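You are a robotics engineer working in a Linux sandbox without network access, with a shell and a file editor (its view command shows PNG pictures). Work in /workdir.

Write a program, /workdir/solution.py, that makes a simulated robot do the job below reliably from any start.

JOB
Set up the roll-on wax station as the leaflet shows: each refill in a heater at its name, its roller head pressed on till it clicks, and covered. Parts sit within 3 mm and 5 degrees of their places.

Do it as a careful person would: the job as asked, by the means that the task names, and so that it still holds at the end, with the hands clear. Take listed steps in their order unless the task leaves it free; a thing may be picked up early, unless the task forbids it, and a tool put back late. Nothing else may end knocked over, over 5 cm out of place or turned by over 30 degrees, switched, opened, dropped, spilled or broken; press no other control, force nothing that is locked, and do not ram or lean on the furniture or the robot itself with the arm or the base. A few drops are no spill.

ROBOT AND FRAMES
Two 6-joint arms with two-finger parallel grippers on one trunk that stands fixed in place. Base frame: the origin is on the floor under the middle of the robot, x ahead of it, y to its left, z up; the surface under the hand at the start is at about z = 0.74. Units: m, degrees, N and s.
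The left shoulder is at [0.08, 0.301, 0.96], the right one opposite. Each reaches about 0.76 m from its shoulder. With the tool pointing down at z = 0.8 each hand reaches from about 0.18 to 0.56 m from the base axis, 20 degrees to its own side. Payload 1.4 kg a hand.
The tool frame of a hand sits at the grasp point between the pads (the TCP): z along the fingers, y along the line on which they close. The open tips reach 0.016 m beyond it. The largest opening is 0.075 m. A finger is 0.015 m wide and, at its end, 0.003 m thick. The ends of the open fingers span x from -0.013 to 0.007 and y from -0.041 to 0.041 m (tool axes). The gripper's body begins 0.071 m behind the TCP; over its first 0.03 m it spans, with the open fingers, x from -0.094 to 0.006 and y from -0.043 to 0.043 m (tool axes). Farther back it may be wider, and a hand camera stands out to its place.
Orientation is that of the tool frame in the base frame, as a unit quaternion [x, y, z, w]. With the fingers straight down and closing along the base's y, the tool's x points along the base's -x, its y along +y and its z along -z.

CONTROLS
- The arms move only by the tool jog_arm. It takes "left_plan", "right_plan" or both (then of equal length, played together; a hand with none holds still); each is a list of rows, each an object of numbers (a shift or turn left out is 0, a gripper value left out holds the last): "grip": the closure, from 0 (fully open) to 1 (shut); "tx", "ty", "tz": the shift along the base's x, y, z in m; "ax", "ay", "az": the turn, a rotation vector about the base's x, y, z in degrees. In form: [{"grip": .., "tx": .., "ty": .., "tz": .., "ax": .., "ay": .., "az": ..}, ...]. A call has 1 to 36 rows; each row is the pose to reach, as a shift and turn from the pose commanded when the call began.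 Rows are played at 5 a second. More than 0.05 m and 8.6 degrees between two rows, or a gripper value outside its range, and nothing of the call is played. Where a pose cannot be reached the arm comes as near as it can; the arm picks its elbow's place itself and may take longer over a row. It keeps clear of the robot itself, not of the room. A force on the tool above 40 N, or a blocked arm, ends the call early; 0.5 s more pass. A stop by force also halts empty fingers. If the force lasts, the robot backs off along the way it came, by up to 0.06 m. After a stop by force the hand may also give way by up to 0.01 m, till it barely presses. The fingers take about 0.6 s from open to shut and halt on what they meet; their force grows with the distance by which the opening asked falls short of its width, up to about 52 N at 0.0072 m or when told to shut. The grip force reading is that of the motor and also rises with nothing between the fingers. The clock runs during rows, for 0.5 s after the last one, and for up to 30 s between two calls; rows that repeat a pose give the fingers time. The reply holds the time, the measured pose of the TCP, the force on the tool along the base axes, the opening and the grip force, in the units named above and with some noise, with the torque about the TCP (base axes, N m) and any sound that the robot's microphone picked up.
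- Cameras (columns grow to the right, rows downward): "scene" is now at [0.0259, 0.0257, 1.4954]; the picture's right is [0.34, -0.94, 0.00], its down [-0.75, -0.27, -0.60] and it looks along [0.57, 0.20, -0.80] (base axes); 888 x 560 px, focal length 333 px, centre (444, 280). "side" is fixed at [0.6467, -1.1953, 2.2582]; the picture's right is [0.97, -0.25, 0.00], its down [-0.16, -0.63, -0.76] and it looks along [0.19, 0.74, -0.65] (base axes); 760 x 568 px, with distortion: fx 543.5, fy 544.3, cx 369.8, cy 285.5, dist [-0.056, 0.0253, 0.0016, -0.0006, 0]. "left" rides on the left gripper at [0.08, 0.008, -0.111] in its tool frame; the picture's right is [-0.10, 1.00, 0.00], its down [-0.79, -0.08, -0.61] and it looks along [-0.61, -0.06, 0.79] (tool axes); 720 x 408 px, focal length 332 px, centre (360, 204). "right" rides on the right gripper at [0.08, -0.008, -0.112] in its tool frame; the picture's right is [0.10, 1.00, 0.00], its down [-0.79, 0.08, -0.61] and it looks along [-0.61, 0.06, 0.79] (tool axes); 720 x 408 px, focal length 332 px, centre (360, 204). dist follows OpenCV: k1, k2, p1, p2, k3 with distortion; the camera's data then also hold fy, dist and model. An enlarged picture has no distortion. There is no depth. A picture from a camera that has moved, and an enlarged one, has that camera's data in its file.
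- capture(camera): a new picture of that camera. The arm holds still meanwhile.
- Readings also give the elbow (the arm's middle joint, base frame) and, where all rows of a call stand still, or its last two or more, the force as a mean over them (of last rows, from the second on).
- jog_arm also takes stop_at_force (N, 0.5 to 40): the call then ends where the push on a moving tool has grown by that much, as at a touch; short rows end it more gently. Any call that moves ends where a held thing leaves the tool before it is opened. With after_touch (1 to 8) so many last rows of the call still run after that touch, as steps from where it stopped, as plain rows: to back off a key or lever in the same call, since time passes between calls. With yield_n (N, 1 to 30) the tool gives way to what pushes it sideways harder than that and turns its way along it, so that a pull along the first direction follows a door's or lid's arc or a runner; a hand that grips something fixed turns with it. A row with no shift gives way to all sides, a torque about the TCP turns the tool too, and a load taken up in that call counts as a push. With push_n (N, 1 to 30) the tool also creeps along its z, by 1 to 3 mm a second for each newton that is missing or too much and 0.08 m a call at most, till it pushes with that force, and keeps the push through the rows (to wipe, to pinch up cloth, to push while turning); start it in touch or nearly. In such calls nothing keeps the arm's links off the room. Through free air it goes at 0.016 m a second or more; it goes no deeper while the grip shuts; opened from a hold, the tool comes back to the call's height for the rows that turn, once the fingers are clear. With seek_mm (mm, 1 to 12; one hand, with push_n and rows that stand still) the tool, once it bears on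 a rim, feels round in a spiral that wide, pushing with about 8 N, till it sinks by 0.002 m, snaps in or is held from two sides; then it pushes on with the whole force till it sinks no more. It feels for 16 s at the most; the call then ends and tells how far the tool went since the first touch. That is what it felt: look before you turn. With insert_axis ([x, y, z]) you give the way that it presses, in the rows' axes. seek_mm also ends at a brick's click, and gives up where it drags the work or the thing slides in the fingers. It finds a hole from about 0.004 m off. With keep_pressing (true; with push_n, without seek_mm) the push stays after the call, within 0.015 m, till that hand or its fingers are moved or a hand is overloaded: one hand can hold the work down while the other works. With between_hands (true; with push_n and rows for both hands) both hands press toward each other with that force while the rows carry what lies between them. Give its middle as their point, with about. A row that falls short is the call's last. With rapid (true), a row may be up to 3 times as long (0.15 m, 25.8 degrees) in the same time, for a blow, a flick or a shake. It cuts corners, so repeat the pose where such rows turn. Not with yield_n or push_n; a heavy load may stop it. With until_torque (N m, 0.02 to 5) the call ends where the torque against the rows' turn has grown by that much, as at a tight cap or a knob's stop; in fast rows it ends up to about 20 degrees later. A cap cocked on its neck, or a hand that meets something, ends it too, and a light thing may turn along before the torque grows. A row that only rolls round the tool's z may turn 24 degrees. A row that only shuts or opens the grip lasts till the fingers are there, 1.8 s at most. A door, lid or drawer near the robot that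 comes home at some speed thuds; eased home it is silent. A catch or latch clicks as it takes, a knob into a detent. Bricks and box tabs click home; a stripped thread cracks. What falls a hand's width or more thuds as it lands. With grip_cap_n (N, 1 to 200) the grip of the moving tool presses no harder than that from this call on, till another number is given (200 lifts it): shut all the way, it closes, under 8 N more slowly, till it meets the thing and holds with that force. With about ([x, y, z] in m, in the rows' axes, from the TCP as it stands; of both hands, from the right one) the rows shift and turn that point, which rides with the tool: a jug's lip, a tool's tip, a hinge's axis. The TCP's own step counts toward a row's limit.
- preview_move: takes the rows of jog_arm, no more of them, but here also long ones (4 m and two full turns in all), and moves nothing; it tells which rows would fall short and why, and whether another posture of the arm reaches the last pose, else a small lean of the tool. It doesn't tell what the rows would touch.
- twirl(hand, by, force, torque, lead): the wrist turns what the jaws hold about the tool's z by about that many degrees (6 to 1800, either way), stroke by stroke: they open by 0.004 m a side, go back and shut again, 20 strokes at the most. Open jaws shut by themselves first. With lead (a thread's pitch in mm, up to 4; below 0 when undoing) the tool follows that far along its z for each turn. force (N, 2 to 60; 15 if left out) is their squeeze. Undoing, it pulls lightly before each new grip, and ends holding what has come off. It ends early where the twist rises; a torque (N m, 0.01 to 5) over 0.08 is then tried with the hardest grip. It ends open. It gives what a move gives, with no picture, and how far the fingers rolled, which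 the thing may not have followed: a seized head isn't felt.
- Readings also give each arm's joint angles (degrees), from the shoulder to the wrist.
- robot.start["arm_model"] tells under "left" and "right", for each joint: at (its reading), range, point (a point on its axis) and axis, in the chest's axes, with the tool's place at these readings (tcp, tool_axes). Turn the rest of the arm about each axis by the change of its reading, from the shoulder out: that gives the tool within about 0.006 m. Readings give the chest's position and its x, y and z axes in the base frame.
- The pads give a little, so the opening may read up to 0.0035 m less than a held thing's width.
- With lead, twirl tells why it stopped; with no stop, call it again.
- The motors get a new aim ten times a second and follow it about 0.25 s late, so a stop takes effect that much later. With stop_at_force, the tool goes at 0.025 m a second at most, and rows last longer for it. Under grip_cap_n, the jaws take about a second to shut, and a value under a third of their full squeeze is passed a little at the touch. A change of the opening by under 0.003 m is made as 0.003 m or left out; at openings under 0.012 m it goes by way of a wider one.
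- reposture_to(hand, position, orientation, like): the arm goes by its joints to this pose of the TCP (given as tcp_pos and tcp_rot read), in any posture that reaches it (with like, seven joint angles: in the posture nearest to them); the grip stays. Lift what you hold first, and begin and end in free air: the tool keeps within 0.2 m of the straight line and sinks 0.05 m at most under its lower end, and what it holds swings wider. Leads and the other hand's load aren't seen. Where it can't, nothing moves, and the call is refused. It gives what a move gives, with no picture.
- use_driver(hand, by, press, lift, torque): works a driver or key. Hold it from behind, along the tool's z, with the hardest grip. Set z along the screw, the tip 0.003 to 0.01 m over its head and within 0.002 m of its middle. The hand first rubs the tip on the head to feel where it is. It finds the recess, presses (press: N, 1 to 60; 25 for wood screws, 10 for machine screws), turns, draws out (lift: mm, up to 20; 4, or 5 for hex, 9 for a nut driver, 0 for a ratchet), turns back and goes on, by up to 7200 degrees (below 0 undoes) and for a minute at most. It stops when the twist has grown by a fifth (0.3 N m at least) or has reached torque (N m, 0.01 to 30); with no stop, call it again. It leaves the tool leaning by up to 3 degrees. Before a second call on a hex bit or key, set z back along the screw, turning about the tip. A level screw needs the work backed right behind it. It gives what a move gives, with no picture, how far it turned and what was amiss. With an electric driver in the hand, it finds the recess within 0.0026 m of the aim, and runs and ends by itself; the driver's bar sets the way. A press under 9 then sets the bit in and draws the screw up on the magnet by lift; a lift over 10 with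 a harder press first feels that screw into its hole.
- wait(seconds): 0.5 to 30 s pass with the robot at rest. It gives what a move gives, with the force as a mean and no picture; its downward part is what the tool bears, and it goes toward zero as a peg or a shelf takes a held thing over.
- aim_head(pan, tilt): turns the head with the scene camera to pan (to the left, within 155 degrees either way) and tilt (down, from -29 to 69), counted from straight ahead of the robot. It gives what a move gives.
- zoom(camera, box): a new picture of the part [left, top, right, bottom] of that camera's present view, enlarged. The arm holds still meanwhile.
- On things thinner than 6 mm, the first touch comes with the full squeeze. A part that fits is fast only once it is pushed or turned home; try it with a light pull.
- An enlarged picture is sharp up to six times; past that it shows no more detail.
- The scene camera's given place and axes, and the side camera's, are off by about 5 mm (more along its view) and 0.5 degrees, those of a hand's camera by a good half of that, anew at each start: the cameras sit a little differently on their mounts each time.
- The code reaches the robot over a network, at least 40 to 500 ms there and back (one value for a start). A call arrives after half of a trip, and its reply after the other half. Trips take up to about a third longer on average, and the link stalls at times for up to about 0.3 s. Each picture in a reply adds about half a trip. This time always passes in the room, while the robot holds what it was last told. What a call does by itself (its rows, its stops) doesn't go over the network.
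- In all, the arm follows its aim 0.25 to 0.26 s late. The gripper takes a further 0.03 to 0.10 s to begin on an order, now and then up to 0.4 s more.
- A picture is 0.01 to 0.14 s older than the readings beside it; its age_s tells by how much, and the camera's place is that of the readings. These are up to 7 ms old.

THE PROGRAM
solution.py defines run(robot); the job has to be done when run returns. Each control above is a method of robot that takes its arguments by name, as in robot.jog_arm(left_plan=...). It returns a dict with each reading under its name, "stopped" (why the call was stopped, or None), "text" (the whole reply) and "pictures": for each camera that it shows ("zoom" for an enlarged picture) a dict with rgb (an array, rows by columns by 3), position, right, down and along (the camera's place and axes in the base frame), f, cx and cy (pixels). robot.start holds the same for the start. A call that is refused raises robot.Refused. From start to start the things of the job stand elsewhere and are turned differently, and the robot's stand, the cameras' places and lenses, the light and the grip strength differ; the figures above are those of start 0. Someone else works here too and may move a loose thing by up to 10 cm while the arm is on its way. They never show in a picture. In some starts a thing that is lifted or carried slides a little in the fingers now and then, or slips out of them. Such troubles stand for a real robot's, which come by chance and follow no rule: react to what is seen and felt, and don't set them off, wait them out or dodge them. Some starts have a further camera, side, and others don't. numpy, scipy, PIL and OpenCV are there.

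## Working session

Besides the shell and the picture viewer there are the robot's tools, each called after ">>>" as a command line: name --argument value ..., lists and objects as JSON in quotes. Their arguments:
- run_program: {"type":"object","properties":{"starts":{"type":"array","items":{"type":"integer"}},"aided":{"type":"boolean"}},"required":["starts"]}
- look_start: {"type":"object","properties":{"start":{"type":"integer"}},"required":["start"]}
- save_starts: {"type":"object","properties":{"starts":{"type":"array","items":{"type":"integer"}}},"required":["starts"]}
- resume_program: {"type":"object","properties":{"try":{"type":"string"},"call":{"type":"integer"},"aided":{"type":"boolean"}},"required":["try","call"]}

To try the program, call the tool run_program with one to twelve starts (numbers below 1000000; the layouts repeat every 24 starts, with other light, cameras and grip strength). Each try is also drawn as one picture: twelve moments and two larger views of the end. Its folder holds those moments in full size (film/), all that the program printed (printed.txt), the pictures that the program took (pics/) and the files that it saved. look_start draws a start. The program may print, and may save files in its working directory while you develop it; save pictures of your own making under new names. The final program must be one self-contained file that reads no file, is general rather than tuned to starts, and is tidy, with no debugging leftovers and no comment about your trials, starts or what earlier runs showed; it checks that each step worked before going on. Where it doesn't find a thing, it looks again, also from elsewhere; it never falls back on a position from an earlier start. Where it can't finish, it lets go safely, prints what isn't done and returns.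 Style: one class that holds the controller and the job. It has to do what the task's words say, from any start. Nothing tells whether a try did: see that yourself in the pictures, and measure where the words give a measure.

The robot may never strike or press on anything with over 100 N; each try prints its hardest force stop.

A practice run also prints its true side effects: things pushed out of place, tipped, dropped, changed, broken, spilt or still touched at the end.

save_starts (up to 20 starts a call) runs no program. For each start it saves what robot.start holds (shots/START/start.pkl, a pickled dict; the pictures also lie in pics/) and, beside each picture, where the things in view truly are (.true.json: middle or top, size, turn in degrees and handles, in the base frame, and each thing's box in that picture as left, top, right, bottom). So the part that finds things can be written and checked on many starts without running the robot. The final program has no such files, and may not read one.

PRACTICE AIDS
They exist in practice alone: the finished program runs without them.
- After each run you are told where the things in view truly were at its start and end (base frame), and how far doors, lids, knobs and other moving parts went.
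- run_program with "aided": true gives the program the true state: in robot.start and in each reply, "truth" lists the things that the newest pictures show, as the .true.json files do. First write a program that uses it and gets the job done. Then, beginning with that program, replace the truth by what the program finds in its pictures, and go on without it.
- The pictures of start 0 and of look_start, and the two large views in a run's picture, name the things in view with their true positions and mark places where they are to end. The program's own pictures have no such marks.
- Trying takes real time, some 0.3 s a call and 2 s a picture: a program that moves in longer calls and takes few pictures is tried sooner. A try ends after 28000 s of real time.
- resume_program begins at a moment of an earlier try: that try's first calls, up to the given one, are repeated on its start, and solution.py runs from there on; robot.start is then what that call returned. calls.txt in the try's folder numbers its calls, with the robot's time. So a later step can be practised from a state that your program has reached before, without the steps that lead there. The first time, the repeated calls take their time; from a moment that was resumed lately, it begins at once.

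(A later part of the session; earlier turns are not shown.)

```bash
cd /workdir/src; cat a_geometry.py b_arm.py c_shapes.py
```

```text
"""Sets up the roll-on wax station in the leaflet's order: sleeves, refills, roller heads, covers.

The hand cameras match edge models of the parts. A Kalman filter turns the matches into the places of
the parts and into corrections for the soft arms. Lengths are in metres, model drawings in millimetres.
"""
from contextlib import suppress
from functools import lru_cache
from types import SimpleNamespace as Record

import cv2
import numpy as np
from numpy import radians
from numpy.linalg import inv, norm
from scipy.spatial import ConvexHull
from scipy.spatial.transform import Rotation

MM = 0.001
TABLE = 0.74
UP = np.array([0.0, 0.0, 1.0])
MOST_STEPS, MOST_SETBACKS = 70, 7
FIRM_PUSH = 28
ASTRIDE = 0.006


# Rigid motions as 4 x 4 matrices; leading array dimensions broadcast.

def pose(rotation=np.eye(3), place=(0, 0, 0)):
    rotation, place = np.asarray(rotation), np.asarray(place, float)
    out = np.zeros(np.broadcast_shapes(rotation.shape[:-2], place.shape[:-1]) + (4, 4))
    out[..., :3, :3], out[..., :3, 3], out[..., 3, 3] = rotation, place, 1
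    return out


def shift(x, y, z):
    return pose(place=np.stack(np.broadcast_arrays(x, y, z), -1))


def turn(axis, angle):
    angle = np.asarray(angle, float)
    out = np.zeros(angle.shape + (4, 4))
    i, j = (axis + 1) % 3, (axis + 2) % 3
    out[..., 3, 3] = out[..., axis, axis] = 1
    out[..., i, i] = out[..., j, j] = np.cos(angle)
    out[..., j, i], out[..., i, j] = np.sin(angle), -np.sin(angle)
    return out


def twist(motion):
    """The pose of a shift and a rotation vector."""
    motion = np.asarray(motion, float)
    rotation = Rotation.from_rotvec(motion[..., 3:].reshape(-1, 3)).as_matrix()
    return pose(rotation.reshape(motion.shape[:-1] + (3, 3)), motion[..., :3])


def untwist(frame):
    vector = Rotation.from_matrix(frame[..., :3, :3].reshape(-1, 3, 3)).as_rotvec()
    return np.concatenate([frame[..., :3, 3], vector.reshape(frame.shape[:-2] + (3,))], -1)


def offset(frame, origin):
    """The shift and the turn, in base axes, that lead from origin to frame."""
    rotation = frame[..., :3, :3] @ origin[..., :3, :3].swapaxes(-1, -2)
    return untwist(pose(rotation, frame[..., :3, 3] - origin[..., :3, 3]))


def between(start, end, share):
    motion = twist(np.asarray(share)[..., None] * offset(end, start))
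    return pose(motion[..., :3, :3] @ start[:3, :3], start[:3, 3] + motion[..., :3, 3])


def adjoint(frame):
    rotation = frame[:3, :3]
    return np.block([[rotation, np.cross(frame[:3, 3], rotation.T).T], [np.zeros((3, 3)), rotation]])


def apply(frame, points):
    return points @ frame[..., :3, :3].swapaxes(-1, -2) + frame[..., None, :3, 3]


def unit(vectors):
    return vectors / (norm(vectors, axis=-1, keepdims=True) + 1e-12)


def spread(length, angle):
    """Covariance of a pose from its standard deviations in mm and degrees."""
    return np.diag(np.r_[np.ones(3) * length * MM, np.ones(3) * radians(angle)] ** 2)


# The arm, in the frame of its shoulder. With all six joints at zero the tool points down.

AXES = (2, 1, 1, 1, 0, 2)
LINKS = shift(*np.transpose([(0, 0, 0), (0.02, 0, 0), (0, 0, 0.264), (0.245, 0, 0.06), (0, 0, -0.074), (0, 0, 0)]))
DOWN = turn(1, np.pi)
TOOL = shift(-0.044, 0, -0.1663) @ DOWN
LOWEST, HIGHEST = radians([(-140, -88, -88, -178, -76, -118), (140, 118, 85, -2, 76, 118)])
MASSES = ((1, (0, 0, 0.13), 0.9), (2, (0.12, 0, 0.04), 1.0), (3, (0, 0, -0.04), 0.45), (4, (0, 0, -0.01), 0.4),
          (5, (0, 0, -0.08), 0.75))
FRICTION = radians([0.33, 1.0, 0.5, 0.5, 0.4, 0.4])
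STIFFNESS = np.array([80.0, 80.0, 80.0, 10.0, 10.0, 10.0])
WRIST_TORQUE = 3.0
OPENING = 0.075
PADS = shift(MM, 0, 0.009)
FINGERTIP = np.array([1.2, 0, 14.3]) * MM

# Where the arm truly is differs from its readings by joint offsets, sag under its load, backlash,
# a remainder that changes with every move, and the seat of the shoulder: means and deviations.
ARM_ERROR = np.r_[np.zeros(6), radians([0, 0.03, 0, 0.5, 0.5, 0]), radians([-0.17, 0, 0, -0.03, -0.03, -0.08]),
                  np.zeros(12)]
ARM_DOUBT = np.r_[radians([0.8, 0.8, 0.8, 2.8, 2.2, 2.2]), radians([0, 0.025, 0.08, 0.35, 0.35, 0]),
                  radians([0.06, 0.05, 0.04, 0.06, 0.06, 0.05]), radians([0.06, 0.06, 0.09, 0.14, 0.14, 0.14]),
                  0.012, 0.005, 0.005, radians([0.3, 0.8, 0.3])]
REMAINDER = slice(18, 24)


def frames(joints):
    """The frames of the six links and of the tool."""
    out = [np.eye(4)]
    for j, axis in enumerate(AXES):
        out.append(out[-1] @ LINKS[j] @ turn(axis, joints[..., j]))
    return out[1:] + [out[-1] @ TOOL]


def forward(joints):
    return frames(joints)[-1]


def inverse(tool):
    """The joint angles for a tool pose, and their distance from the limits (negative: out of reach)."""
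    wrist = tool @ inv(TOOL)
    x, y, z = np.moveaxis(wrist[..., :3, 3], -1, 0)
    swing = np.arctan2(y, x)
    local = turn(2, -swing) @ wrist
    pitch = np.arctan2(local[..., 0, 2], local[..., 2, 2])
    side = -np.arcsin(np.clip(local[..., 1, 2], -1, 1))
    roll = np.arctan2(local[..., 1, 0], local[..., 1, 1])
    out, up = np.hypot(x, y) - 0.02 + 0.074 * np.sin(pitch), z + 0.074 * np.cos(pitch)
    upper, fore = 0.264, np.hypot(0.245, 0.06)
    bend = np.arccos(np.clip((out ** 2 + up ** 2 - upper ** 2 - fore ** 2) / (2 * upper * fore), -1, 1))
    shoulder = np.arctan2(out, up) - np.arctan2(fore * np.sin(bend), upper + fore * np.cos(bend))
    elbow = bend - np.arctan2(0.245, 0.06)
    joints = np.stack([swing, shoulder, elbow, pitch - shoulder - elbow, side, roll], -1)
    return joints, np.minimum(np.minimum(joints - LOWEST, HIGHEST - joints).min(-1), bend / 2 - 0.1)


def torques(links, point, force):
    """What a force at a point asks of each joint."""
    return np.stack([(link[..., :3, axis] * np.cross(point - link[..., :3, 3], force)).sum(-1)
                     for link, axis in zip(links, AXES)], -1)


def strength(joints, point, direction):
    """How hard the wrist can press a point of the tool in this direction."""
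    links = frames(joints)
    return WRIST_TORQUE / abs(torques(links, links[-1][..., :3, :] @ np.r_[point, 1], direction)[..., 3:]).max(-1)


def deviation(joints, lag, error):
    """How far the links stand from where the motors read them, when these lag so far behind their commands."""
    links = frames(joints)
    weight = sum(torques(links, links[j][..., :3, :] @ np.r_[place, 1], -9.8 * mass * UP) * (np.arange(6) <= j)
                 for j, place, mass in MASSES)
    load = weight - STIFFNESS * (lag - np.clip(lag, -1.5 * FRICTION, 1.5 * FRICTION))
    backlash = np.clip(lag / FRICTION, -1, 1)
    return error[..., :6] + error[..., 6:12] * load + error[..., 12:18] * backlash + error[..., REMAINDER]


@lru_cache(64)
def hand_balls(opening):
    """Balls (x, y, z, radius) in the tool frame that cover the fingers, the gripper and the camera."""
    profile = ((16, -1, 3, 2), (8, -8, 4, 2), (0, -15, 5, 3), (-10, -25, 8, 3), (-21, -36, 11, 4), (-33, -48, 17, 4),
               (-44, -63, 22, 4), (-53, -92, 26, 5))
    balls = [(x, side * (opening / MM / 2 + y), z, 0) for z, edge, thickness, count in profile
             for x in np.linspace(edge, 7, count) for y in (0, thickness) for side in (1, -1)]
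    balls += [(x, y, -74, 15) for x in (-81, -56, -31, -5) for y in (-32, 0, 32)]
    balls += [(-78, 0, -92, 20)] + [(-44, 0, z, 31) for z in (-105, -135, -165)]
    balls += [(x, 0, -112, 11) for x in (-5, 15, 35, 55)] + [(85, y, -121, 18) for y in (-8, 8)]
    return np.array(balls) * MM


def arm_balls(links):
    """Centres and radii of balls that cover the upper arm, the forearm and the wrist."""
    spec = ([(1, (0, 0, z), 0.042) for z in (0.06, 0.13, 0.2, 0.264)]
            + [(2, (x, 0, 0.06), 0.036) for x in (0.05, 0.1, 0.15, 0.2, 0.245)]
            + [(3, (x, 0, -0.074), 0.034) for x in (0.035, 0.07)] + [(3, (0.03, 0, -0.03), 0.034)])
    centres = np.stack([links[j][..., :3, :] @ np.r_[place, 1] for j, place, _ in spec], -2)
    return centres, np.array([radius for _, _, radius in spec])


# The things, drawn as convex solids and flat marks. Each stands on the middle of its foot.

def ring(length, width, radius, z, x=0, y=0, facets=3):
    """A rounded rectangle at the height z."""
    angle = (np.arange(4)[:, None] + np.linspace(0, 1, facets + 1 if radius else 1)) * np.pi / 2
    signs = np.array([[[1], [-1], [-1], [1]], [[1], [1], [-1], [-1]]])
    return np.stack([x + signs[0] * (length / 2 - radius) + radius * np.cos(angle),
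                     y + signs[1] * (width / 2 - radius) + radius * np.sin(angle), z + 0 * angle], -1).reshape(-1, 3)


def disc(radius, z, x=0, y=0, facets=16):
    angle = np.arange(facets) * 2 * np.pi / facets
    return np.stack([x + radius * np.cos(angle), y + radius * np.sin(angle), z + 0 * angle], -1)


def facing(outline):
    return unit(np.cross(outline - outline.mean(0), np.roll(outline, -1, 0) - outline).sum(0))


def solid_edges(rings):
    """Start, end and the two faces' normals of each edge of the solid that the rings span."""
    here = np.array(rings, float)
    ahead = np.roll(here, -1, 1)
    walls = unit(np.cross(ahead[1:] - here[:-1], here[1:] - ahead[:-1]))
    foot, top = (np.broadcast_to(normal, here[:1].shape) for normal in (-facing(here[0]), facing(here[-1])))
    faces = np.concatenate([foot, walls, top])
    return np.concatenate([np.stack([here, ahead, faces[:-1], faces[1:]], 2).reshape(-1, 4, 3),
                           np.stack([here[:-1], here[1:], walls, np.roll(walls, 1, 1)], 2).reshape(-1, 4, 3)])


def mark_edges(outline):
    normal = np.broadcast_to(facing(outline), outline.shape)
    return np.stack([outline, np.roll(outline, -1, 0), normal, normal], 1)


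def hull(corners):
    return np.unique(ConvexHull(corners).equations.round(6), axis=0)


def box(low, high):
    low, high = np.array(low, float), np.array(high, float)
    return pose(place=(low + high) / 2), (high - low) / 2


def model(solids, marks=(), step=2.0, rests=((0, 0),), rolls=(), boxes=None, clarity=0.85, roughness=0.2):
    """Edge points, hulls and bounds of a thing.

    Rests are the (axis, angle) of the ways it can lie, rolls the turns about x after which it looks nearly the same,
    clarity is the share of its edges that a camera makes out, and roughness how far these may be off the drawing.
    """
    edges = np.concatenate([solid_edges(solid) for solid in solids] + [mark_edges(mark) for mark in marks])
    run = edges[:, 1] - edges[:, 0]
    counts = np.maximum(np.round(norm(run, axis=1) / step), norm(run, axis=1) > 0.5).astype(int)
    edge = np.repeat(np.arange(len(edges)), counts)
    along = np.concatenate([(np.arange(count) + 0.5) / count for count in counts if count])
    normals = edges[edge, 2:]
    bend = (normals[:, 0] * normals[:, 1]).sum(1)
    pieces = [np.reshape(solid, (-1, 3)) * MM for solid in solids]
    corners = np.vstack(pieces)
    frame, half = box(corners.min(0), corners.max(0))
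    grid = np.reshape(np.meshgrid(*[np.linspace(-size, size, int(size / 0.012) + 2) for size in half]), (3, -1)).T
    lying = [turn(2, radians(yaw)) @ turn(axis, radians(angle)) for axis, angle in rests
             for yaw in np.arange(0, 360 if angle % 180 else 180, 7.5)]
    return Record(points=(edges[edge, 0] + along[:, None] * run[edge]) * MM, tangents=unit(run)[edge], normals=normals,
                  sharp=(bend < 0.6) | (edge >= len(edges) - sum(map(len, marks))), step=step * MM,
                  hulls=[hull(piece) for piece in pieces], corners=corners, middle=frame[:3, 3], half=half,
                  boxes=boxes or [box(piece.min(0), piece.max(0)) for piece in pieces], skin=frame[:3, 3] + grid,
                  lying=np.array(lying), clarity=clarity, roughness=roughness,
                  lookalikes=[frame @ turn(0, radians(roll)) @ inv(frame) for roll in rolls])


def leaning(shape, place):
    """The angle by which a thing at this place leans out of the nearest way to lie."""
    rests, up = shape.lying[:, 2, :3], place[2, :3]
    return np.arccos(min((abs(rests[:, :2]) @ abs(up[:2]) + rests[:, 2] * up[2]).max(), 1))


def on_both_faces(outline):
    """Stands an outline that was drawn flat on the two wide faces, at its z from the middle."""
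    return [outline[:, [0, 2, 1]] * [-side, side, 1] for side in (1, -1)]


def head_model(top, roller, clarity=0.85):
    return model([[ring(48.6, 24.6, 2.3, z) for z in (0, 8.2)], [ring(49.2, 25.1, 2.3, z) for z in (8.2, 11.4)],
                  [ring(length, 16.3, 0, z) for length, z in ((40.6, 11.4), (40.6, 16.9), (top, 23.6))],
                  [disc(5.5, x, 0, 24.4)[:, [2, 0, 1]] for x in (-roller / 2, roller / 2)]],
                 [ring(37, 16, 0, 0)[::-1]], 1.2, ((0, 0), (0, 108), (0, 126), (0, 143), (1, 90)), clarity=clarity)


@lru_cache(64)
def finger_model(opening):
    """The two fingers in the tool's frame, and the hulls behind which they and their rails hide things."""
    half = opening / MM / 2
    shape = model([[ring(5.9 - edge, thickness, 0, z, (5.9 + edge) / 2, side * (half + thickness / 2))
                    for z, edge, thickness in ((-11.6, -26.4, 7.5), (14.3, -3.5, 2.8))] for side in (1, -1)], step=1.0)
    real = shape.points[:, 2] > -11.5 * MM
    shape.points, shape.tangents, shape.normals = shape.points[real], shape.tangents[real], shape.normals[real]
    shape.sharp = np.zeros(real.sum(), bool)
    outline = ((15, -4, 3.5), (-50, -92, 28), (-70, -92, 28))
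    shape.hulls = []
    shape.screens = [hull(np.array([(x, side * (half + y), z) for z, edge, thickness in outline for x in (edge, 7)
                                    for y in (0, thickness)]) * MM) for side in (1, -1)]
    shape.screens.append(hull(np.vstack([ring(102, 150, 0, z, -42) for z in (-59, -100)]) * MM))
    return shape


BAYS = (-85, 0, 85)
ANY_SIDE = ((0, 0), (0, 90), (1, 90), (0, 180))
LEANING = np.array([turn(2, radians(yaw)) @ turn(0, radians(lean)) @ turn(2, radians(roll))
                    for yaw in range(0, 360, 8) for lean in range(20, 170, 20) for roll in range(0, 180, 30)])
SHEET = shift(0, 0, 0.002) @ turn(0, radians(63))
SHAPES = {
    "dock": model([[ring(260, 96, 12, z, facets=6) for z in (0, 38)]],
                  [ring(60.5, 36.5, 0, 38, x, 6) for x in BAYS] + [disc(5.5, 38, x - 25, -30, 8) for x in BAYS],
                  3.0),
    "board": model([[ring(270, 230, 0, z) for z in (0, 8)]], step=5.0,
                   boxes=[box((-0.135, -0.115, -0.05), (0.135, 0.115, 0.008))]),
    "leaflet": model([[apply(SHEET, ring(420, 297, 0, z, 0, 148.5)) for z in (-2, 0)]], step=6.0, roughness=3,
                     boxes=[(SHEET @ shift(0, 0.1485, -0.06), np.array([0.21, 0.1485, 0.06]))]),
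    "sleeve": model([[ring(59, 35, 5.8, z, facets=4) for z in (0, 100)]],
                    [ring(50.2, 26.2, 0, 100)] + on_both_faces(ring(13.4, 44, 2.3, 17.5, 0, 59.6, 2))
                    + on_both_faces(ring(44, 5.7, 0, 17.5, 0, 90)), rests=ANY_SIDE, rolls=[180]),
    "refill": model([[ring(49 - 2 * cut, 25 - 2 * cut, 2.5 - cut / 2, z)
                      for cut, z in ((0, 0), (0, 109.4), (0.7, 111.1), (2.4, 111.8))],
                     [ring(36, 15, 1.3, z) for z in (111.8, 118.6)]], rests=ANY_SIDE[:3]),
    "wide head": head_model(39.7, 36, 0.77),
    "medium head": head_model(28, 24),
    "narrow head": head_model(16.6, 12),
    "cover": model([[ring(49, 25, 2.6, z) for z in (0, 23.7)]], [ring(41.5, 17.3, 0, 0)[::-1]], 1.5,
                   rests=ANY_SIDE[::2], rolls=[90, 180, 270]),
}

# Name: shape, how many there are, and the colour as redness and yellowness (None: white).
KINDS = {
    "dock": ("dock", 1, None),
    "leaflet": ("leaflet", 1, None),
    "board": ("board", 2, (-0.065, -0.07)),
    "honey refill": ("refill", 1, (0.25, 0.6)),
    "rose refill": ("refill", 1, (0.34, 0.0)),
    "aloe refill": ("refill", 1, (-0.3, 0.08)),
    "sleeve": ("sleeve", 3, None),
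    "medium head": ("medium head", 1, (0.3, -0.33)),
    "narrow head": ("narrow head", 1, (-0.72, -0.32)),
    "cover": ("cover", 3, (0.08, -0.03)),
    "wide head": ("wide head", 1, None),
}

# The large things, with the x, y and turns within which they are looked for.
FITTINGS = {
    "dock": Record(x=(0.3, 0.72), y=(-0.4, 0.4), yaw=(0, 360)),
    "leaflet": Record(x=(0.58, 0.85), y=(-0.45, 0.45), yaw=(-125, -55)),
    "board": Record(x=(0.3, 0.72), y=(-0.6, 0.6), yaw=(0, 180)),
}

# What makes a match believable: how well the picture backs the model's edges, the share of these that is in view,
# how much better it backs them than lines beside them, and how many edge points that amounts to.
PROOF = {
    "dock": Record(support=0.88, shown=0.75, contrast=-1, merit=0),
    "leaflet": Record(support=0.8, shown=0.45, contrast=-1, merit=0),
    "board": Record(support=0.72, shown=0.5, contrast=-1, merit=0),
    "sleeve": Record(support=0.78, shown=0.7, contrast=0.33, merit=48),
    "refill": Record(support=0.78, shown=0.7, contrast=0.33, merit=30),
    "wide head": Record(support=0.78, shown=0.7, contrast=0.33, merit=68),
    "head": Record(support=0.76, shown=0.7, contrast=0.3, merit=40),
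    "cover": Record(support=0.78, shown=0.7, contrast=0.33, merit=20),
}

# For each shape of part, the heights in mm where the pads may go, and their force in N.
GRIPS = {"sleeve": ((84, 50, 16), 25), "refill": ((102, 60), 25), "head": ((9.5,), 30), "cover": ((17,), 20)}

# How the next part is fitted to each thing, in mm, degrees and N.
#   seat, depth: its foot's height on the thing, and how far it slides in
#   mouth, sense: the opening, and whether the part goes into it (1) or has it (-1)
#   lean, aside, sweep, side: how it leans, how far from the middle it lands, how far and how hard it is then drawn
#   stages: the axes along which it is drawn, and how deep it is led meanwhile
#   push, drop: how hard it is then pressed, or else from how far above its seat it is let go
#   entered, placed: how far above its seat it may be once it has found the opening, and once it has been let go
FITS = {
    "dock": Record(seat=14, depth=24, mouth=(60.5, 36.5), sense=1, lean=(5, 8), aside=3, sweep=1.5, side=1.0,
                   stages=[((1, 1), 7)], push=0, drop=2, entered=20.5, placed=4),
    "sleeve": Record(seat=12, depth=88, mouth=(50.2, 26.2), sense=1, lean=(5, 9), aside=3, sweep=6, side=1.0,
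                     stages=[((1, 1), 7)], push=0, drop=10, entered=84.5, placed=4),
    "refill": Record(seat=111.8, depth=7, mouth=(37, 16), sense=-1, lean=(5, 11), aside=3, sweep=10, side=1.3,
                     stages=[((1, 1), 7)], push=8, drop=0, entered=5.5, placed=6),
    "wide head": Record(seat=11.4, depth=12, mouth=(41.5, 17.3), sense=-1, lean=(6, 10), aside=(1.5, 2.5), sweep=8,
                        side=1.2, stages=[((1, 1), 9)], push=5, drop=0, entered=2.5, placed=2.2),
    "head": Record(seat=11.4, depth=12, mouth=(41.5, 17.3), sense=-1, lean=(5, 10), aside=3, sweep=8, side=1.0,
                   stages=[((0, 1), 7), ((1, 0), 12)], push=5, drop=0, entered=2.5, placed=2.2),
}
CORNERS = ((1, 1), (-1, -1), (1, -1), (-1, 1))
STACKS = (("sleeve", "honey refill", "wide head", "cover"), ("sleeve", "rose refill", "medium head", "cover"),
          ("sleeve", "aloe refill", "narrow head", "cover"))
TABLE_TOP = box((0.2, -1, 0), (1.2, 1, TABLE))
ROOM = [box((-0.3, -0.6, 0.6), (0.19, 0.6, 0.895)), box((0.25, -1, 1.38), (1.2, 1, 1.5))]
UNSEEN_PARTS = box((0.24, -0.7, TABLE), (0.8, 0.7, 0.88))
UNSEEN_LEAFLET = shift(0.66, 0, TABLE) @ turn(1, radians(-63)) @ shift(0.15, 0, -0.06), np.array([0.15, 0.6, 0.06])


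def look_up(table, kind):
    return table.get(kind) or table[kind.split()[-1]]


@lru_cache(16)
def grasps(kind):
    """Tool poses in the part's frame, their widths, and for each the grasp that is its twin by a half turn."""
    zones, tilts = np.array(look_up(GRIPS, kind)[0]) * MM, radians(np.arange(-180, 180, 5))
    quarter, zone, tilt = np.reshape(np.meshgrid(np.arange(4), zones, tilts, indexing="ij"), (3, -1))
    tools = shift(0, 0, zone) @ turn(2, quarter * np.pi / 2) @ turn(1, -tilt) @ DOWN @ inv(PADS)
    widths = 2 * SHAPES[KINDS[kind][0]].half[1 - quarter.astype(int) % 2]
    return Record(tools=tools, widths=widths, twins=np.roll(np.arange(len(tools)), len(tools) // 2))


def grasp_distances(kind, tool):
    """How unlike each of the grasps is to this tool pose in the part's frame; 1 is a clearly different one."""
    return norm(offset(grasps(kind).tools, tool) / np.repeat([0.02, radians(15)], 3), axis=1)


@lru_cache(64)
def entry(below, corner):
    """Poses over its seat on the thing below, and the forces, that lead a part in by one corner.

    Leaning, it is set into the opening, drawn to that corner, righted and drawn back to the middle.
    """
    how, corner = look_up(FITS, below), np.array(corner)
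    rows = [dict(depth=-10, aside=np.full(2, how.aside), lean=np.array(how.lean), side=np.zeros(2), down=0)]

    def ramp(count, **goal):
        last = rows[-1]
        rows.extend({key: value + (goal.get(key, value) - value) * share for key, value in last.items()}
                    for share in np.arange(1, count + 1) / count)

    ramp(3, depth=1)
    ramp(2, depth=3, down=1.5)
    for axes, depth in how.stages:
        axes, now = np.array(axes), rows[-1]
        ramp(8, depth=depth - 3, aside=np.where(axes, -how.sweep, now["aside"]), side=axes * how.side)
        ramp(7, depth=depth, lean=now["lean"] * (1 - axes))
        ramp(7, aside=now["aside"] * (1 - axes), side=0, down=2.2)
    depth, aside, lean, side, down = (np.array([row[key] for row in rows]) for key in rows[0])
    pivot, lean = shift(*(corner * how.mouth / 2 * MM), 0), radians(lean * corner)
    places = shift(*(-how.sense * aside * corner * MM).T, (how.depth - depth) * MM)
    return Record(poses=places @ pivot @ turn(0, -lean[:, 1]) @ turn(1, lean[:, 0]) @ inv(pivot),
                  forces=np.c_[how.sense * side * corner, -down])


@lru_cache(1)
def pressings():
    """Tool poses in a head's frame with the fingertips astride its roller."""
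    half, across, along = np.reshape(np.meshgrid([0, np.pi], radians(np.arange(-30, 31, 5)),
                                                 radians(np.arange(-45, 46, 5))), (3, -1))
    return (shift(0, 0, 0.029) @ turn(2, half) @ turn(0, across) @ turn(1, -along) @ DOWN
            @ shift(-0.004 * np.sign(along), 0, 0) @ pose(place=-FINGERTIP))
```

```bash
cd /workdir/src; cat d_picture.py e_0class.py e_filter.py
```

```text
# Matching the models to pictures. A view is a thing's pose in the camera's frame.

def camera_pose(data):
    left, _, right = np.linalg.svd(np.transpose([data["right"], data["down"], data["along"]]))
    return pose(left @ right, data["position"])


def lens_of(data):
    return Record(focal=data["f"], centre=np.array([data["cx"], data["cy"]]) - 0.5,
                  size=np.array(data["rgb"].shape[1::-1]))


def make_picture(data):
    """A picture with its brightness, redness and yellowness on a logarithmic scale."""
    mix = np.array([[0.3, 1.0, 0.4], [0.5, -1.0, 0.4], [0.2, 0.0, -0.8]], "f4")
    return Record(tone=cv2.GaussianBlur(np.log(data["rgb"].astype("f4") + 25) @ mix, (0, 0), 0.7), **vars(lens_of(data)))


def project(picture, points):
    return picture.focal * points[..., :2] / np.maximum(points[..., 2:], 0.01) + picture.centre


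def within(picture, pixels, border=4):
    return ((pixels > border) & (pixels < picture.size - border)).all(-1)


def hidden(planes, eye, points, slack):
    """Which lines of sight pass through the convex hull."""
    near, far = planes[:, :3] @ eye + planes[:, 3] + slack, points @ planes[:, :3].T + planes[:, 3] + slack
    crossing = near / (near - far + 1e-12)
    enters, leaves = np.where(near > 0, crossing, 0).max(1), np.where(far > 0, crossing, 1).min(1)
    return ~((near > 0) & (far > 0)).any(1) & (enters < leaves)


def own_edges(shape, view):
    """The edge points that would show with nothing else in the way."""
    eye = -view[:3, 3] @ view[:3, :3]
    turned = (unit(eye - shape.points)[:, None] * shape.normals).sum(2)
    index = np.flatnonzero((turned.prod(1) < 0) | (shape.sharp & (turned.min(1) > 0.1)))
    if len(shape.hulls) > 1:
        for planes in shape.hulls:
            index = index[~hidden(planes, eye, shape.points[index], 0.2 * MM)]
    return index


def unblocked(points, blockers):
    """Which points, given in the camera's frame, lie behind none of the (hulls, view) blockers."""
    free = np.ones(len(points), bool)
    for hulls, view in blockers:
        back = inv(view)
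        for planes in hulls:
            free &= ~hidden(planes, back[:3, 3], apply(back, points), -0.8 * MM)
    return free


def past_balls(points, centres, radii):
    """Which points, given in the camera's frame, lie behind none of the balls."""
    nearest = np.clip(points @ centres.T / (points ** 2).sum(1)[:, None], 0, 1)[..., None] * points[:, None]
    return (norm(nearest - centres, axis=2) >= radii).all(1)


def trace(picture, shape, view, index):
    """Edge points in the camera's frame, their pixels and the directions across the edges."""
    points, tangents = apply(view, shape.points[index]), shape.tangents[index] @ view[:3, :3].T
    along = unit(tangents[:, :2] - points[:, :2] / points[:, 2:] * tangents[:, 2:])
    return points, project(picture, points), along[:, ::-1] * [1, -1]


def profiles(picture, pixels, across, reach):
    """Places and strengths of the picture's edges on short lines across the model's edges."""
    steps = np.arange(-reach - 2, reach + 3)
    tone = 0
    for aside in (-1.5, 0, 1.5):
        line = ((pixels + aside * across[:, ::-1] * [1, -1])[:, None] + steps[:, None] * across[:, None]).astype("f4")
        tone = tone + cv2.remap(picture.tone, line, None, cv2.INTER_LINEAR, borderMode=cv2.BORDER_REPLICATE) / 3
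    slope = norm(tone[:, 2:] - tone[:, :-2], axis=2)
    before, here, after = slope[:, :-2], slope[:, 1:-1], slope[:, 2:]
    peak = (here > before) & (here >= after) & (here > 0.02)
    places = steps[2:-2] + peak * 0.5 * (before - after) / np.minimum(before - 2 * here + after, -1e-9)
    return places, peak * here ** 2 / (here ** 2 + 0.06 ** 2) * (0.5 + 0.5 * here / (here + 0.25))


def backing(places, strengths, spot, width):
    """The edges' votes for a spot on each line, and how well they back it."""
    votes = strengths * np.exp(-0.5 * ((places - spot) / width) ** 2)
    return votes, votes.sum(1) / (votes.sum(1) + 0.15)


def match(picture, shape, view, leeway, expected, doubt, in_sight):
    """Fits a shape to the edges, from within leeway of view, with a prior (expected, doubt) on its pose."""
    prior, draws = inv(doubt), np.random.default_rng(0).normal(0, 1.3, (6, 1500))
    grain = max(1, 0.3 * MM * picture.focal / apply(view, shape.middle[None])[0, 2])
    for stage, width in enumerate(grain * np.array([2.5, 2.5, 1.5, 1.0, 0.9])):
        if stage < 3:
            every = own_edges(shape, view)
            points = apply(view, shape.points[every])
            index = every[within(picture, project(picture, points)) & in_sight(points)]
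            if len(index) < 20:
                return None
        points, pixels, across = trace(picture, shape, view, index)
        pull = np.c_[across, -(across * points[:, :2]).sum(1) / points[:, 2]] * picture.focal / points[:, 2:]
        pull = pull @ view[:3, :3]
        slopes = np.c_[pull, np.cross(shape.points[index], pull)]
        if stage == 0:
            trials = np.linalg.cholesky(leeway) @ draws
            moves = slopes @ trials
            if moves.std() > 1.5:
                reach = int(min(3 * moves.std() + 3, 40 * grain))
                merit = cv2.GaussianBlur(profiles(picture, pixels, across, reach)[1], (0, 1), 1 + moves.std() / 8)
                found = np.take_along_axis(merit, np.clip(np.rint(moves).astype(int) + reach, 0, 2 * reach), 1)
                view = view @ twist(trials[:, np.argmax(found.mean(0) * (1 - 0.004 * (draws ** 2).sum(0)))])
            continue
        places, strengths = profiles(picture, pixels, across, int(2.5 * width) + 2)
        worth = min(1, shape.step * picture.focal / points[:, 2].mean() / 5) / width ** 2
        astray, step = untwist(inv(expected) @ view), np.zeros(6)
        for _ in range(3):
            votes, support = backing(places, strengths, (slopes @ step)[:, None], width)
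            weighted = slopes.T * support * worth
            information = weighted @ slopes + prior
            step = np.linalg.solve(information, weighted @ ((votes * places).sum(1) / (votes.sum(1) + 1e-9))
                                   - prior @ astray)
        view = view @ twist(step)
    astray, around = untwist(inv(expected) @ view), profiles(picture, pixels[::2], across[::2], int(8 * width))
    fit = Record(view=view, doubt=inv(information), support=support.mean() / shape.clarity, merit=(support - 0.45).sum(),
                 shown=len(index) / len(every), surprise=np.sqrt(astray @ prior @ astray), astray=astray,
                 contrast=support.mean() - np.mean([backing(*around, side * 5 * width, width)[1] for side in (1, -1)]))
    fit.pixels, fit.each = pixels, support  #D
    return fit


def silhouette(picture, shape, view):
    """The mask of the pixels that a thing covers."""
    mask = np.zeros(picture.size[::-1], "u1")
    corners = apply(view, shape.corners)
    if corners[:, 2].min() > 0.01:
        outline = cv2.convexHull(np.rint(np.clip(project(picture, corners), -5000, 5000) * 8).astype("i4"))
        cv2.fillConvexPoly(mask, outline, 1, shift=3)
    return mask


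def colour_map(picture, colour):
    """How well each pixel fits a colour. White things are grey and brighter than what lies around them."""
    tone = cv2.GaussianBlur(picture.tone, (0, 0), 1) - picture.neutral
    light, hue = tone[..., 0], tone[..., 1:]
    if colour is None:
        span = int(picture.focal * 0.2)
        around = cv2.morphologyEx(light, cv2.MORPH_OPEN, np.ones((span, span), "u1"))
        return np.clip(np.maximum(light - 0.1, light - around - 0.12) / 0.15, 0, 1) * (norm(hue, axis=2) < 0.055)
    colour = np.array(colour, "f4")
    nearest = np.clip(hue @ colour / (colour @ colour), 0.8, 1.2)[..., None] * colour
    return np.exp(-0.5 * (norm(hue - nearest, axis=2) / (0.012 + 0.16 * norm(colour))) ** 2) * (light > -1.2)


def edge_maps(tone):
    """For eight directions, how clearly an edge runs across each near every pixel."""
    along_x, along_y = cv2.Sobel(tone, -1, 1, 0) / 4, cv2.Sobel(tone, -1, 0, 1) / 4
    xx, yy, xy = (cv2.GaussianBlur(product.sum(2), (0, 0), 0.6)
                  for product in (along_x ** 2, along_y ** 2, along_x * along_y))
    maps = [np.maximum((xx - yy) * np.cos(angle) + 2 * xy * np.sin(angle), 0) / (xx + yy + 0.12 ** 2)
            for angle in np.arange(8) * np.pi / 4]
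    return np.array([cv2.GaussianBlur(layer.astype("f4") ** 2, (0, 0), 0.9) for layer in maps])


def distinct(found, shape):
    """The best eight of these (score, pose) pairs that differ from each other."""
    best = []
    for _, place in sorted(found, key=lambda entry: -entry[0]):
        if len(best) < 8 and all(norm(apply(place, shape.corners) - apply(other, shape.corners), axis=1).max()
                                 > 0.35 * norm(shape.half[:2]) for other in best):
            best.append(place)
    return best


def scan(picture, camera, shape, colour, bounds):
    """The best places within the bounds for a large thing, by its upper edges and its colour."""
    coarse = Record(focal=picture.focal / 4, centre=(picture.centre - 1.5) / 4, size=picture.size // 4)
    tone, colour, clear = (cv2.resize(layer.astype("f4"), tuple(coarse.size), interpolation=cv2.INTER_AREA)
                           for layer in (picture.tone, colour, picture.open))
    maps = np.concatenate([edge_maps(tone * 1.5) - 0.1, [colour - 0.6]]) * (clear > 0.99)
    maps[:, [0, -1]] = maps[:, :, [0, -1]] = 0
    upper = np.flatnonzero(shape.sharp & (shape.normals[..., 2].max(1) > 0.4))
    upper = upper[np.linspace(0, len(upper) - 1, 48).astype(int)]
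    points = np.vstack([shape.points[upper], shape.middle + 0.7 * (shape.points[upper[::4]] - shape.middle)])
    back, grid = inv(camera), np.reshape(np.mgrid[slice(*bounds.x, 0.01), slice(*bounds.y, 0.01), TABLE:1], (3, -1)).T
    grid = grid[within(coarse, project(coarse, apply(back, grid)), -15)]
    found = []
    for lying in turn(2, radians(np.arange(*bounds.yaw, 3))) if len(grid) else ():
        seen = (apply(back, grid)[:, None] + points @ (back @ lying)[:3, :3].T).astype("f4")
        tangents = (shape.tangents[upper] @ (back @ lying)[:3, :3].T).astype("f4")
        along = tangents[:, :2] * seen[:, :48, 2:] - seen[:, :48, :2] * tangents[:, 2:]
        layer = np.rint(np.arctan2(-along[..., 0], along[..., 1]) * 8 / np.pi).astype(int) % 8
        u, v = np.moveaxis(np.rint(project(coarse, seen)).clip(0, coarse.size - 1).astype(int), -1, 0)
        score = maps[layer, v[:, :48], u[:, :48]].mean(1) + 0.25 * maps[8, v[:, 48:], u[:, 48:]].mean(1)
        found.append((score.max(), pose(place=grid[score.argmax()]) @ lying))
    return distinct(found, shape)


def sweep(picture, camera, shape, colour, seed, floor, ways):
    """The best places for a part that lies on the floor under the seed pixel, turned in one of these ways."""
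    ray = unit(np.r_[seed - picture.centre, picture.focal])
    axes = Rotation.align_vectors([ray], [UP])[0].as_matrix()
    eye, heights = camera @ pose(axes), -apply(ways, shape.corners - shape.middle)[..., 2].min(1)
    if eye[2, 2] > -0.2:
        return []
    depths = (floor + heights - eye[2, 3]) / eye[2, 2]
    focal, reach, half = 27 * depths.min() / norm(shape.half), 18, 64
    close = Record(focal=focal, centre=np.full(2, half - 0.5), size=np.full(2, 2 * half))
    lenses = [np.c_[np.eye(3, 2) * f, np.r_[c, 1]] for f, c in ((picture.focal, picture.centre),
                                                                (3 * focal, np.full(2, 3 * half - 0.5)))]
    layers = cv2.warpPerspective(np.dstack([picture.tone, colour]), lenses[1] @ axes.T @ inv(lenses[0]),
                                 (6 * half, 6 * half), borderMode=cv2.BORDER_REPLICATE)
    layers = cv2.resize(layers, (2 * half, 2 * half), interpolation=cv2.INTER_AREA)
    maps = np.concatenate([edge_maps(layers[..., :3]), layers[None, ..., 3]])
    windows = np.lib.stride_tricks.sliding_window_view(maps, (2 * reach + 1,) * 2, (1, 2))
    found = []
    for lying, depth in zip(ways, depths):
        view = shift(0, 0, depth) @ pose(eye[:3, :3].T) @ lying @ pose(place=-shape.middle)
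        index = own_edges(shape, view)
        _, pixels, across = trace(close, shape, view, index[::len(index) // 70 + 1])
        layer = np.rint(np.arctan2(across[:, 1], across[:, 0]) * 8 / np.pi).astype(int) % 8
        rim = project(close, apply(view, shape.skin))
        inner = np.vstack([pixels[::2], rim[::len(rim) // 20 + 1]])
        (u, v), (inner_u, inner_v) = (np.clip(np.rint(spots).astype(int) - reach, 0, 2 * (half - reach) - 1).T
                                      for spots in (pixels, half + 0.72 * (inner - half)))
        score = windows[layer, v, u].mean(0) * (0.1 + windows[8, inner_v, inner_u].mean(0))
        down, right = np.unravel_index(score.argmax(), score.shape)
        sight = eye[:3, :3] @ [right - reach, down - reach, focal]
        middle = eye[:3, 3] + sight * depth * eye[2, 2] / sight[2]
        found.append((score.max(), pose(place=middle) @ lying @ pose(place=-shape.middle)))
    return distinct(found, shape)


def gaps_to(boxes, centres, radii=0):
    """For each row of balls, the least gap to each of the boxes."""
    gaps = np.ones((len(centres), len(boxes)))
    low, high = centres.min((0, 1)), centres.max((0, 1))
    for column, (frame, half) in enumerate(boxes):
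        if norm(frame[:3, 3] - np.clip(frame[:3, 3], low, high)) < norm(half) + 0.1:
            beyond = abs((centres - frame[:3, 3]) @ frame[:3, :3]) - half
            outside = np.sqrt((np.maximum(beyond, 0) ** 2).sum(-1))
            gaps[:, column] = (outside + np.minimum(beyond.max(-1), 0) - radii).min(-1)
    return gaps


class Setback(Exception):
    """A step went otherwise than planned, and has to be looked at anew."""


class WaxStation:
    """Controller and job."""

    def __init__(self, robot):
        self.robot = robot
        self.covariance = np.zeros((0, 0))
        self.things, self.spare, self.stacks, self.seats = [], [], ([], [], []), {}
        self.searching, self.clicked, self.cover_axis = True, False, UP
        self.arms = [self.new_arm("left", 1), self.new_arm("right", -1)]

    def new_arm(self, name, side):
        start, base = self.robot.start, shift(0.06, 0.3 * side, 0.96)
        tool, data = self.read_tool(name, start), start["pictures"][name]
        joints = inverse(inv(base) @ tool)[0]
        rest = shift(0.24, 0.14 * side, 0.08) @ turn(2, radians(-27 * side)) @ turn(1, radians(-45)) @ DOWN
        arm = Record(key=object(), name=name, side=side, base=base, joints=joints, command=joints.copy(),
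                     rest=inverse(rest)[0], error=ARM_ERROR.copy(), slots=self.new_slots(np.diag(ARM_DOUBT ** 2)),
                     opening=start[f"{name}_gripper_width"], load=None, mount=inv(tool) @ camera_pose(data), greys=[],
                     lens=lens_of(data), adrift=False, angles=start[f"{name}_joint angles"])
        arm.camera = self.new_node(arm, arm.mount, spread(np.array([2, 2, 3]), 0.25))
        return arm

    # What is where

    def new_node(self, parent, local, doubt, **fields):
        """A frame that hangs on an arm, on another node or (None) on the table, with its place in the filter."""
        return Record(key=object(), parent=parent, local=local, slots=self.new_slots(doubt), **fields)

    def new_slots(self, doubt):
        first = len(self.covariance)
        self.covariance = np.pad(self.covariance, (0, len(doubt)))
        self.covariance[first:, first:] = doubt
        return np.arange(first, first + len(doubt))

    def other(self, arm):
        return self.arms[arm is self.arms[0]]

    @staticmethod
    def true_tool(arm, joints, lag=0, error=None):
        error = arm.error if error is None else error
        return arm.base @ twist(error[..., -6:]) @ forward(joints + deviation(joints, lag, error))

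    def where(self, node):
        if node is None:
            return np.eye(4)
        if node in self.arms:
            return self.true_tool(node, node.joints, node.command - node.joints)
        return self.where(node.parent) @ node.local

    def sensitivity(self, node):
        """How the node's pose, in its own axes, changes with the filter's state."""
        slopes = np.zeros((6, len(self.covariance)))
        if node in self.arms:
            nudged = self.true_tool(node, node.joints, node.command - node.joints,
                                    node.error + 1e-5 * np.eye(len(node.error)))
            slopes[:, node.slots] = untwist(inv(self.where(node)) @ nudged).T / 1e-5
        elif node is not None:
            slopes = adjoint(inv(node.local)) @ self.sensitivity(node.parent)
            slopes[:, node.slots] += np.eye(6)
        return slopes

    def relative(self, node, reference):
        """The node's pose seen from the reference, and its sensitivity."""
        view = inv(self.where(reference)) @ self.where(node)
        return view, self.sensitivity(node) - adjoint(inv(view)) @ self.sensitivity(reference)

    def absorb(self, node, reference, view, doubt, noise):
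        """Takes in that the node, give or take the noise, has this pose and doubt seen from the reference."""
        expected, slopes = self.relative(node, reference)
        shared = self.covariance @ slopes.T
        weight = inv(slopes @ shared + noise)
        wanted = view @ twist(-noise @ weight @ untwist(inv(expected) @ view))
        gain = shared @ inv(slopes @ shared + 1e-14 * np.eye(6))
        for _ in range(2):
            change = gain @ untwist(inv(self.where(node)) @ self.where(reference) @ wanted)
            for arm in self.arms:
                arm.error += change[arm.slots]
            for each in self.things + [arm.camera for arm in self.arms]:
                each.local = each.local @ twist(change[each.slots])
        self.covariance -= shared @ (weight - weight @ doubt @ weight) @ shared.T
        self.covariance = (self.covariance + self.covariance.T) / 2

    def assume(self, node, reference, view, noise):
        """Takes in a measured or known pose of the node."""
        expected, slopes = self.relative(node, reference)
        prior = slopes @ self.covariance @ slopes.T + 1e-14 * np.eye(6)
        doubt = inv(inv(prior) + inv(noise))
        self.absorb(node, reference, expected @ twist(doubt @ inv(noise) @ untwist(inv(expected) @ view)), doubt,
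                    1e-14 * np.eye(6))

    def put(self, thing, parent, local):
        """Forgets what was known of the thing's place, and gives it a new one."""
        thing.parent, thing.local = parent, local
        self.covariance[thing.slots] = self.covariance[:, thing.slots] = 0

    def wobble(self, thing, reference, length, angle, pivot=None):
        """The covariance of a thing that may be off by these mm and degrees along the reference's axes."""
        pivot = thing.shape.middle if pivot is None else pivot
        axes = adjoint(pose((inv(self.where(thing)) @ self.where(reference))[:3, :3], pivot))
        return axes @ spread(np.array(length), np.array(angle)) @ axes.T

    def widened(self, slots, doubt):
        """A doubt on some slots as a covariance of the whole state."""
        whole = np.zeros_like(self.covariance)
        whole[np.ix_(slots, slots)] = doubt
        return whole

    def loosen(self, thing, doubt):
        self.covariance += self.widened(thing.slots, doubt)

    def tipping(self, part):
        """How far the stack of a seated part may lean in its pocket while it is touched."""
        while part.kind != "sleeve":
            part = part.parent
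        return self.widened(part.slots, self.wobble(part, part, (0.4, 0.4, 0.1), (1.2, 1.2, 0.6), 0.012 * UP))

    def straighten(self):
        """Takes the stacks to stand as they do when nothing touches them."""
        for part in sum(self.stacks, []):
            self.put(part, part.parent, part.home)
            self.loosen(part, self.wobble(part, part, (0.4, 0.4, 0.2), (0.3, 0.3, 0.7)))
```

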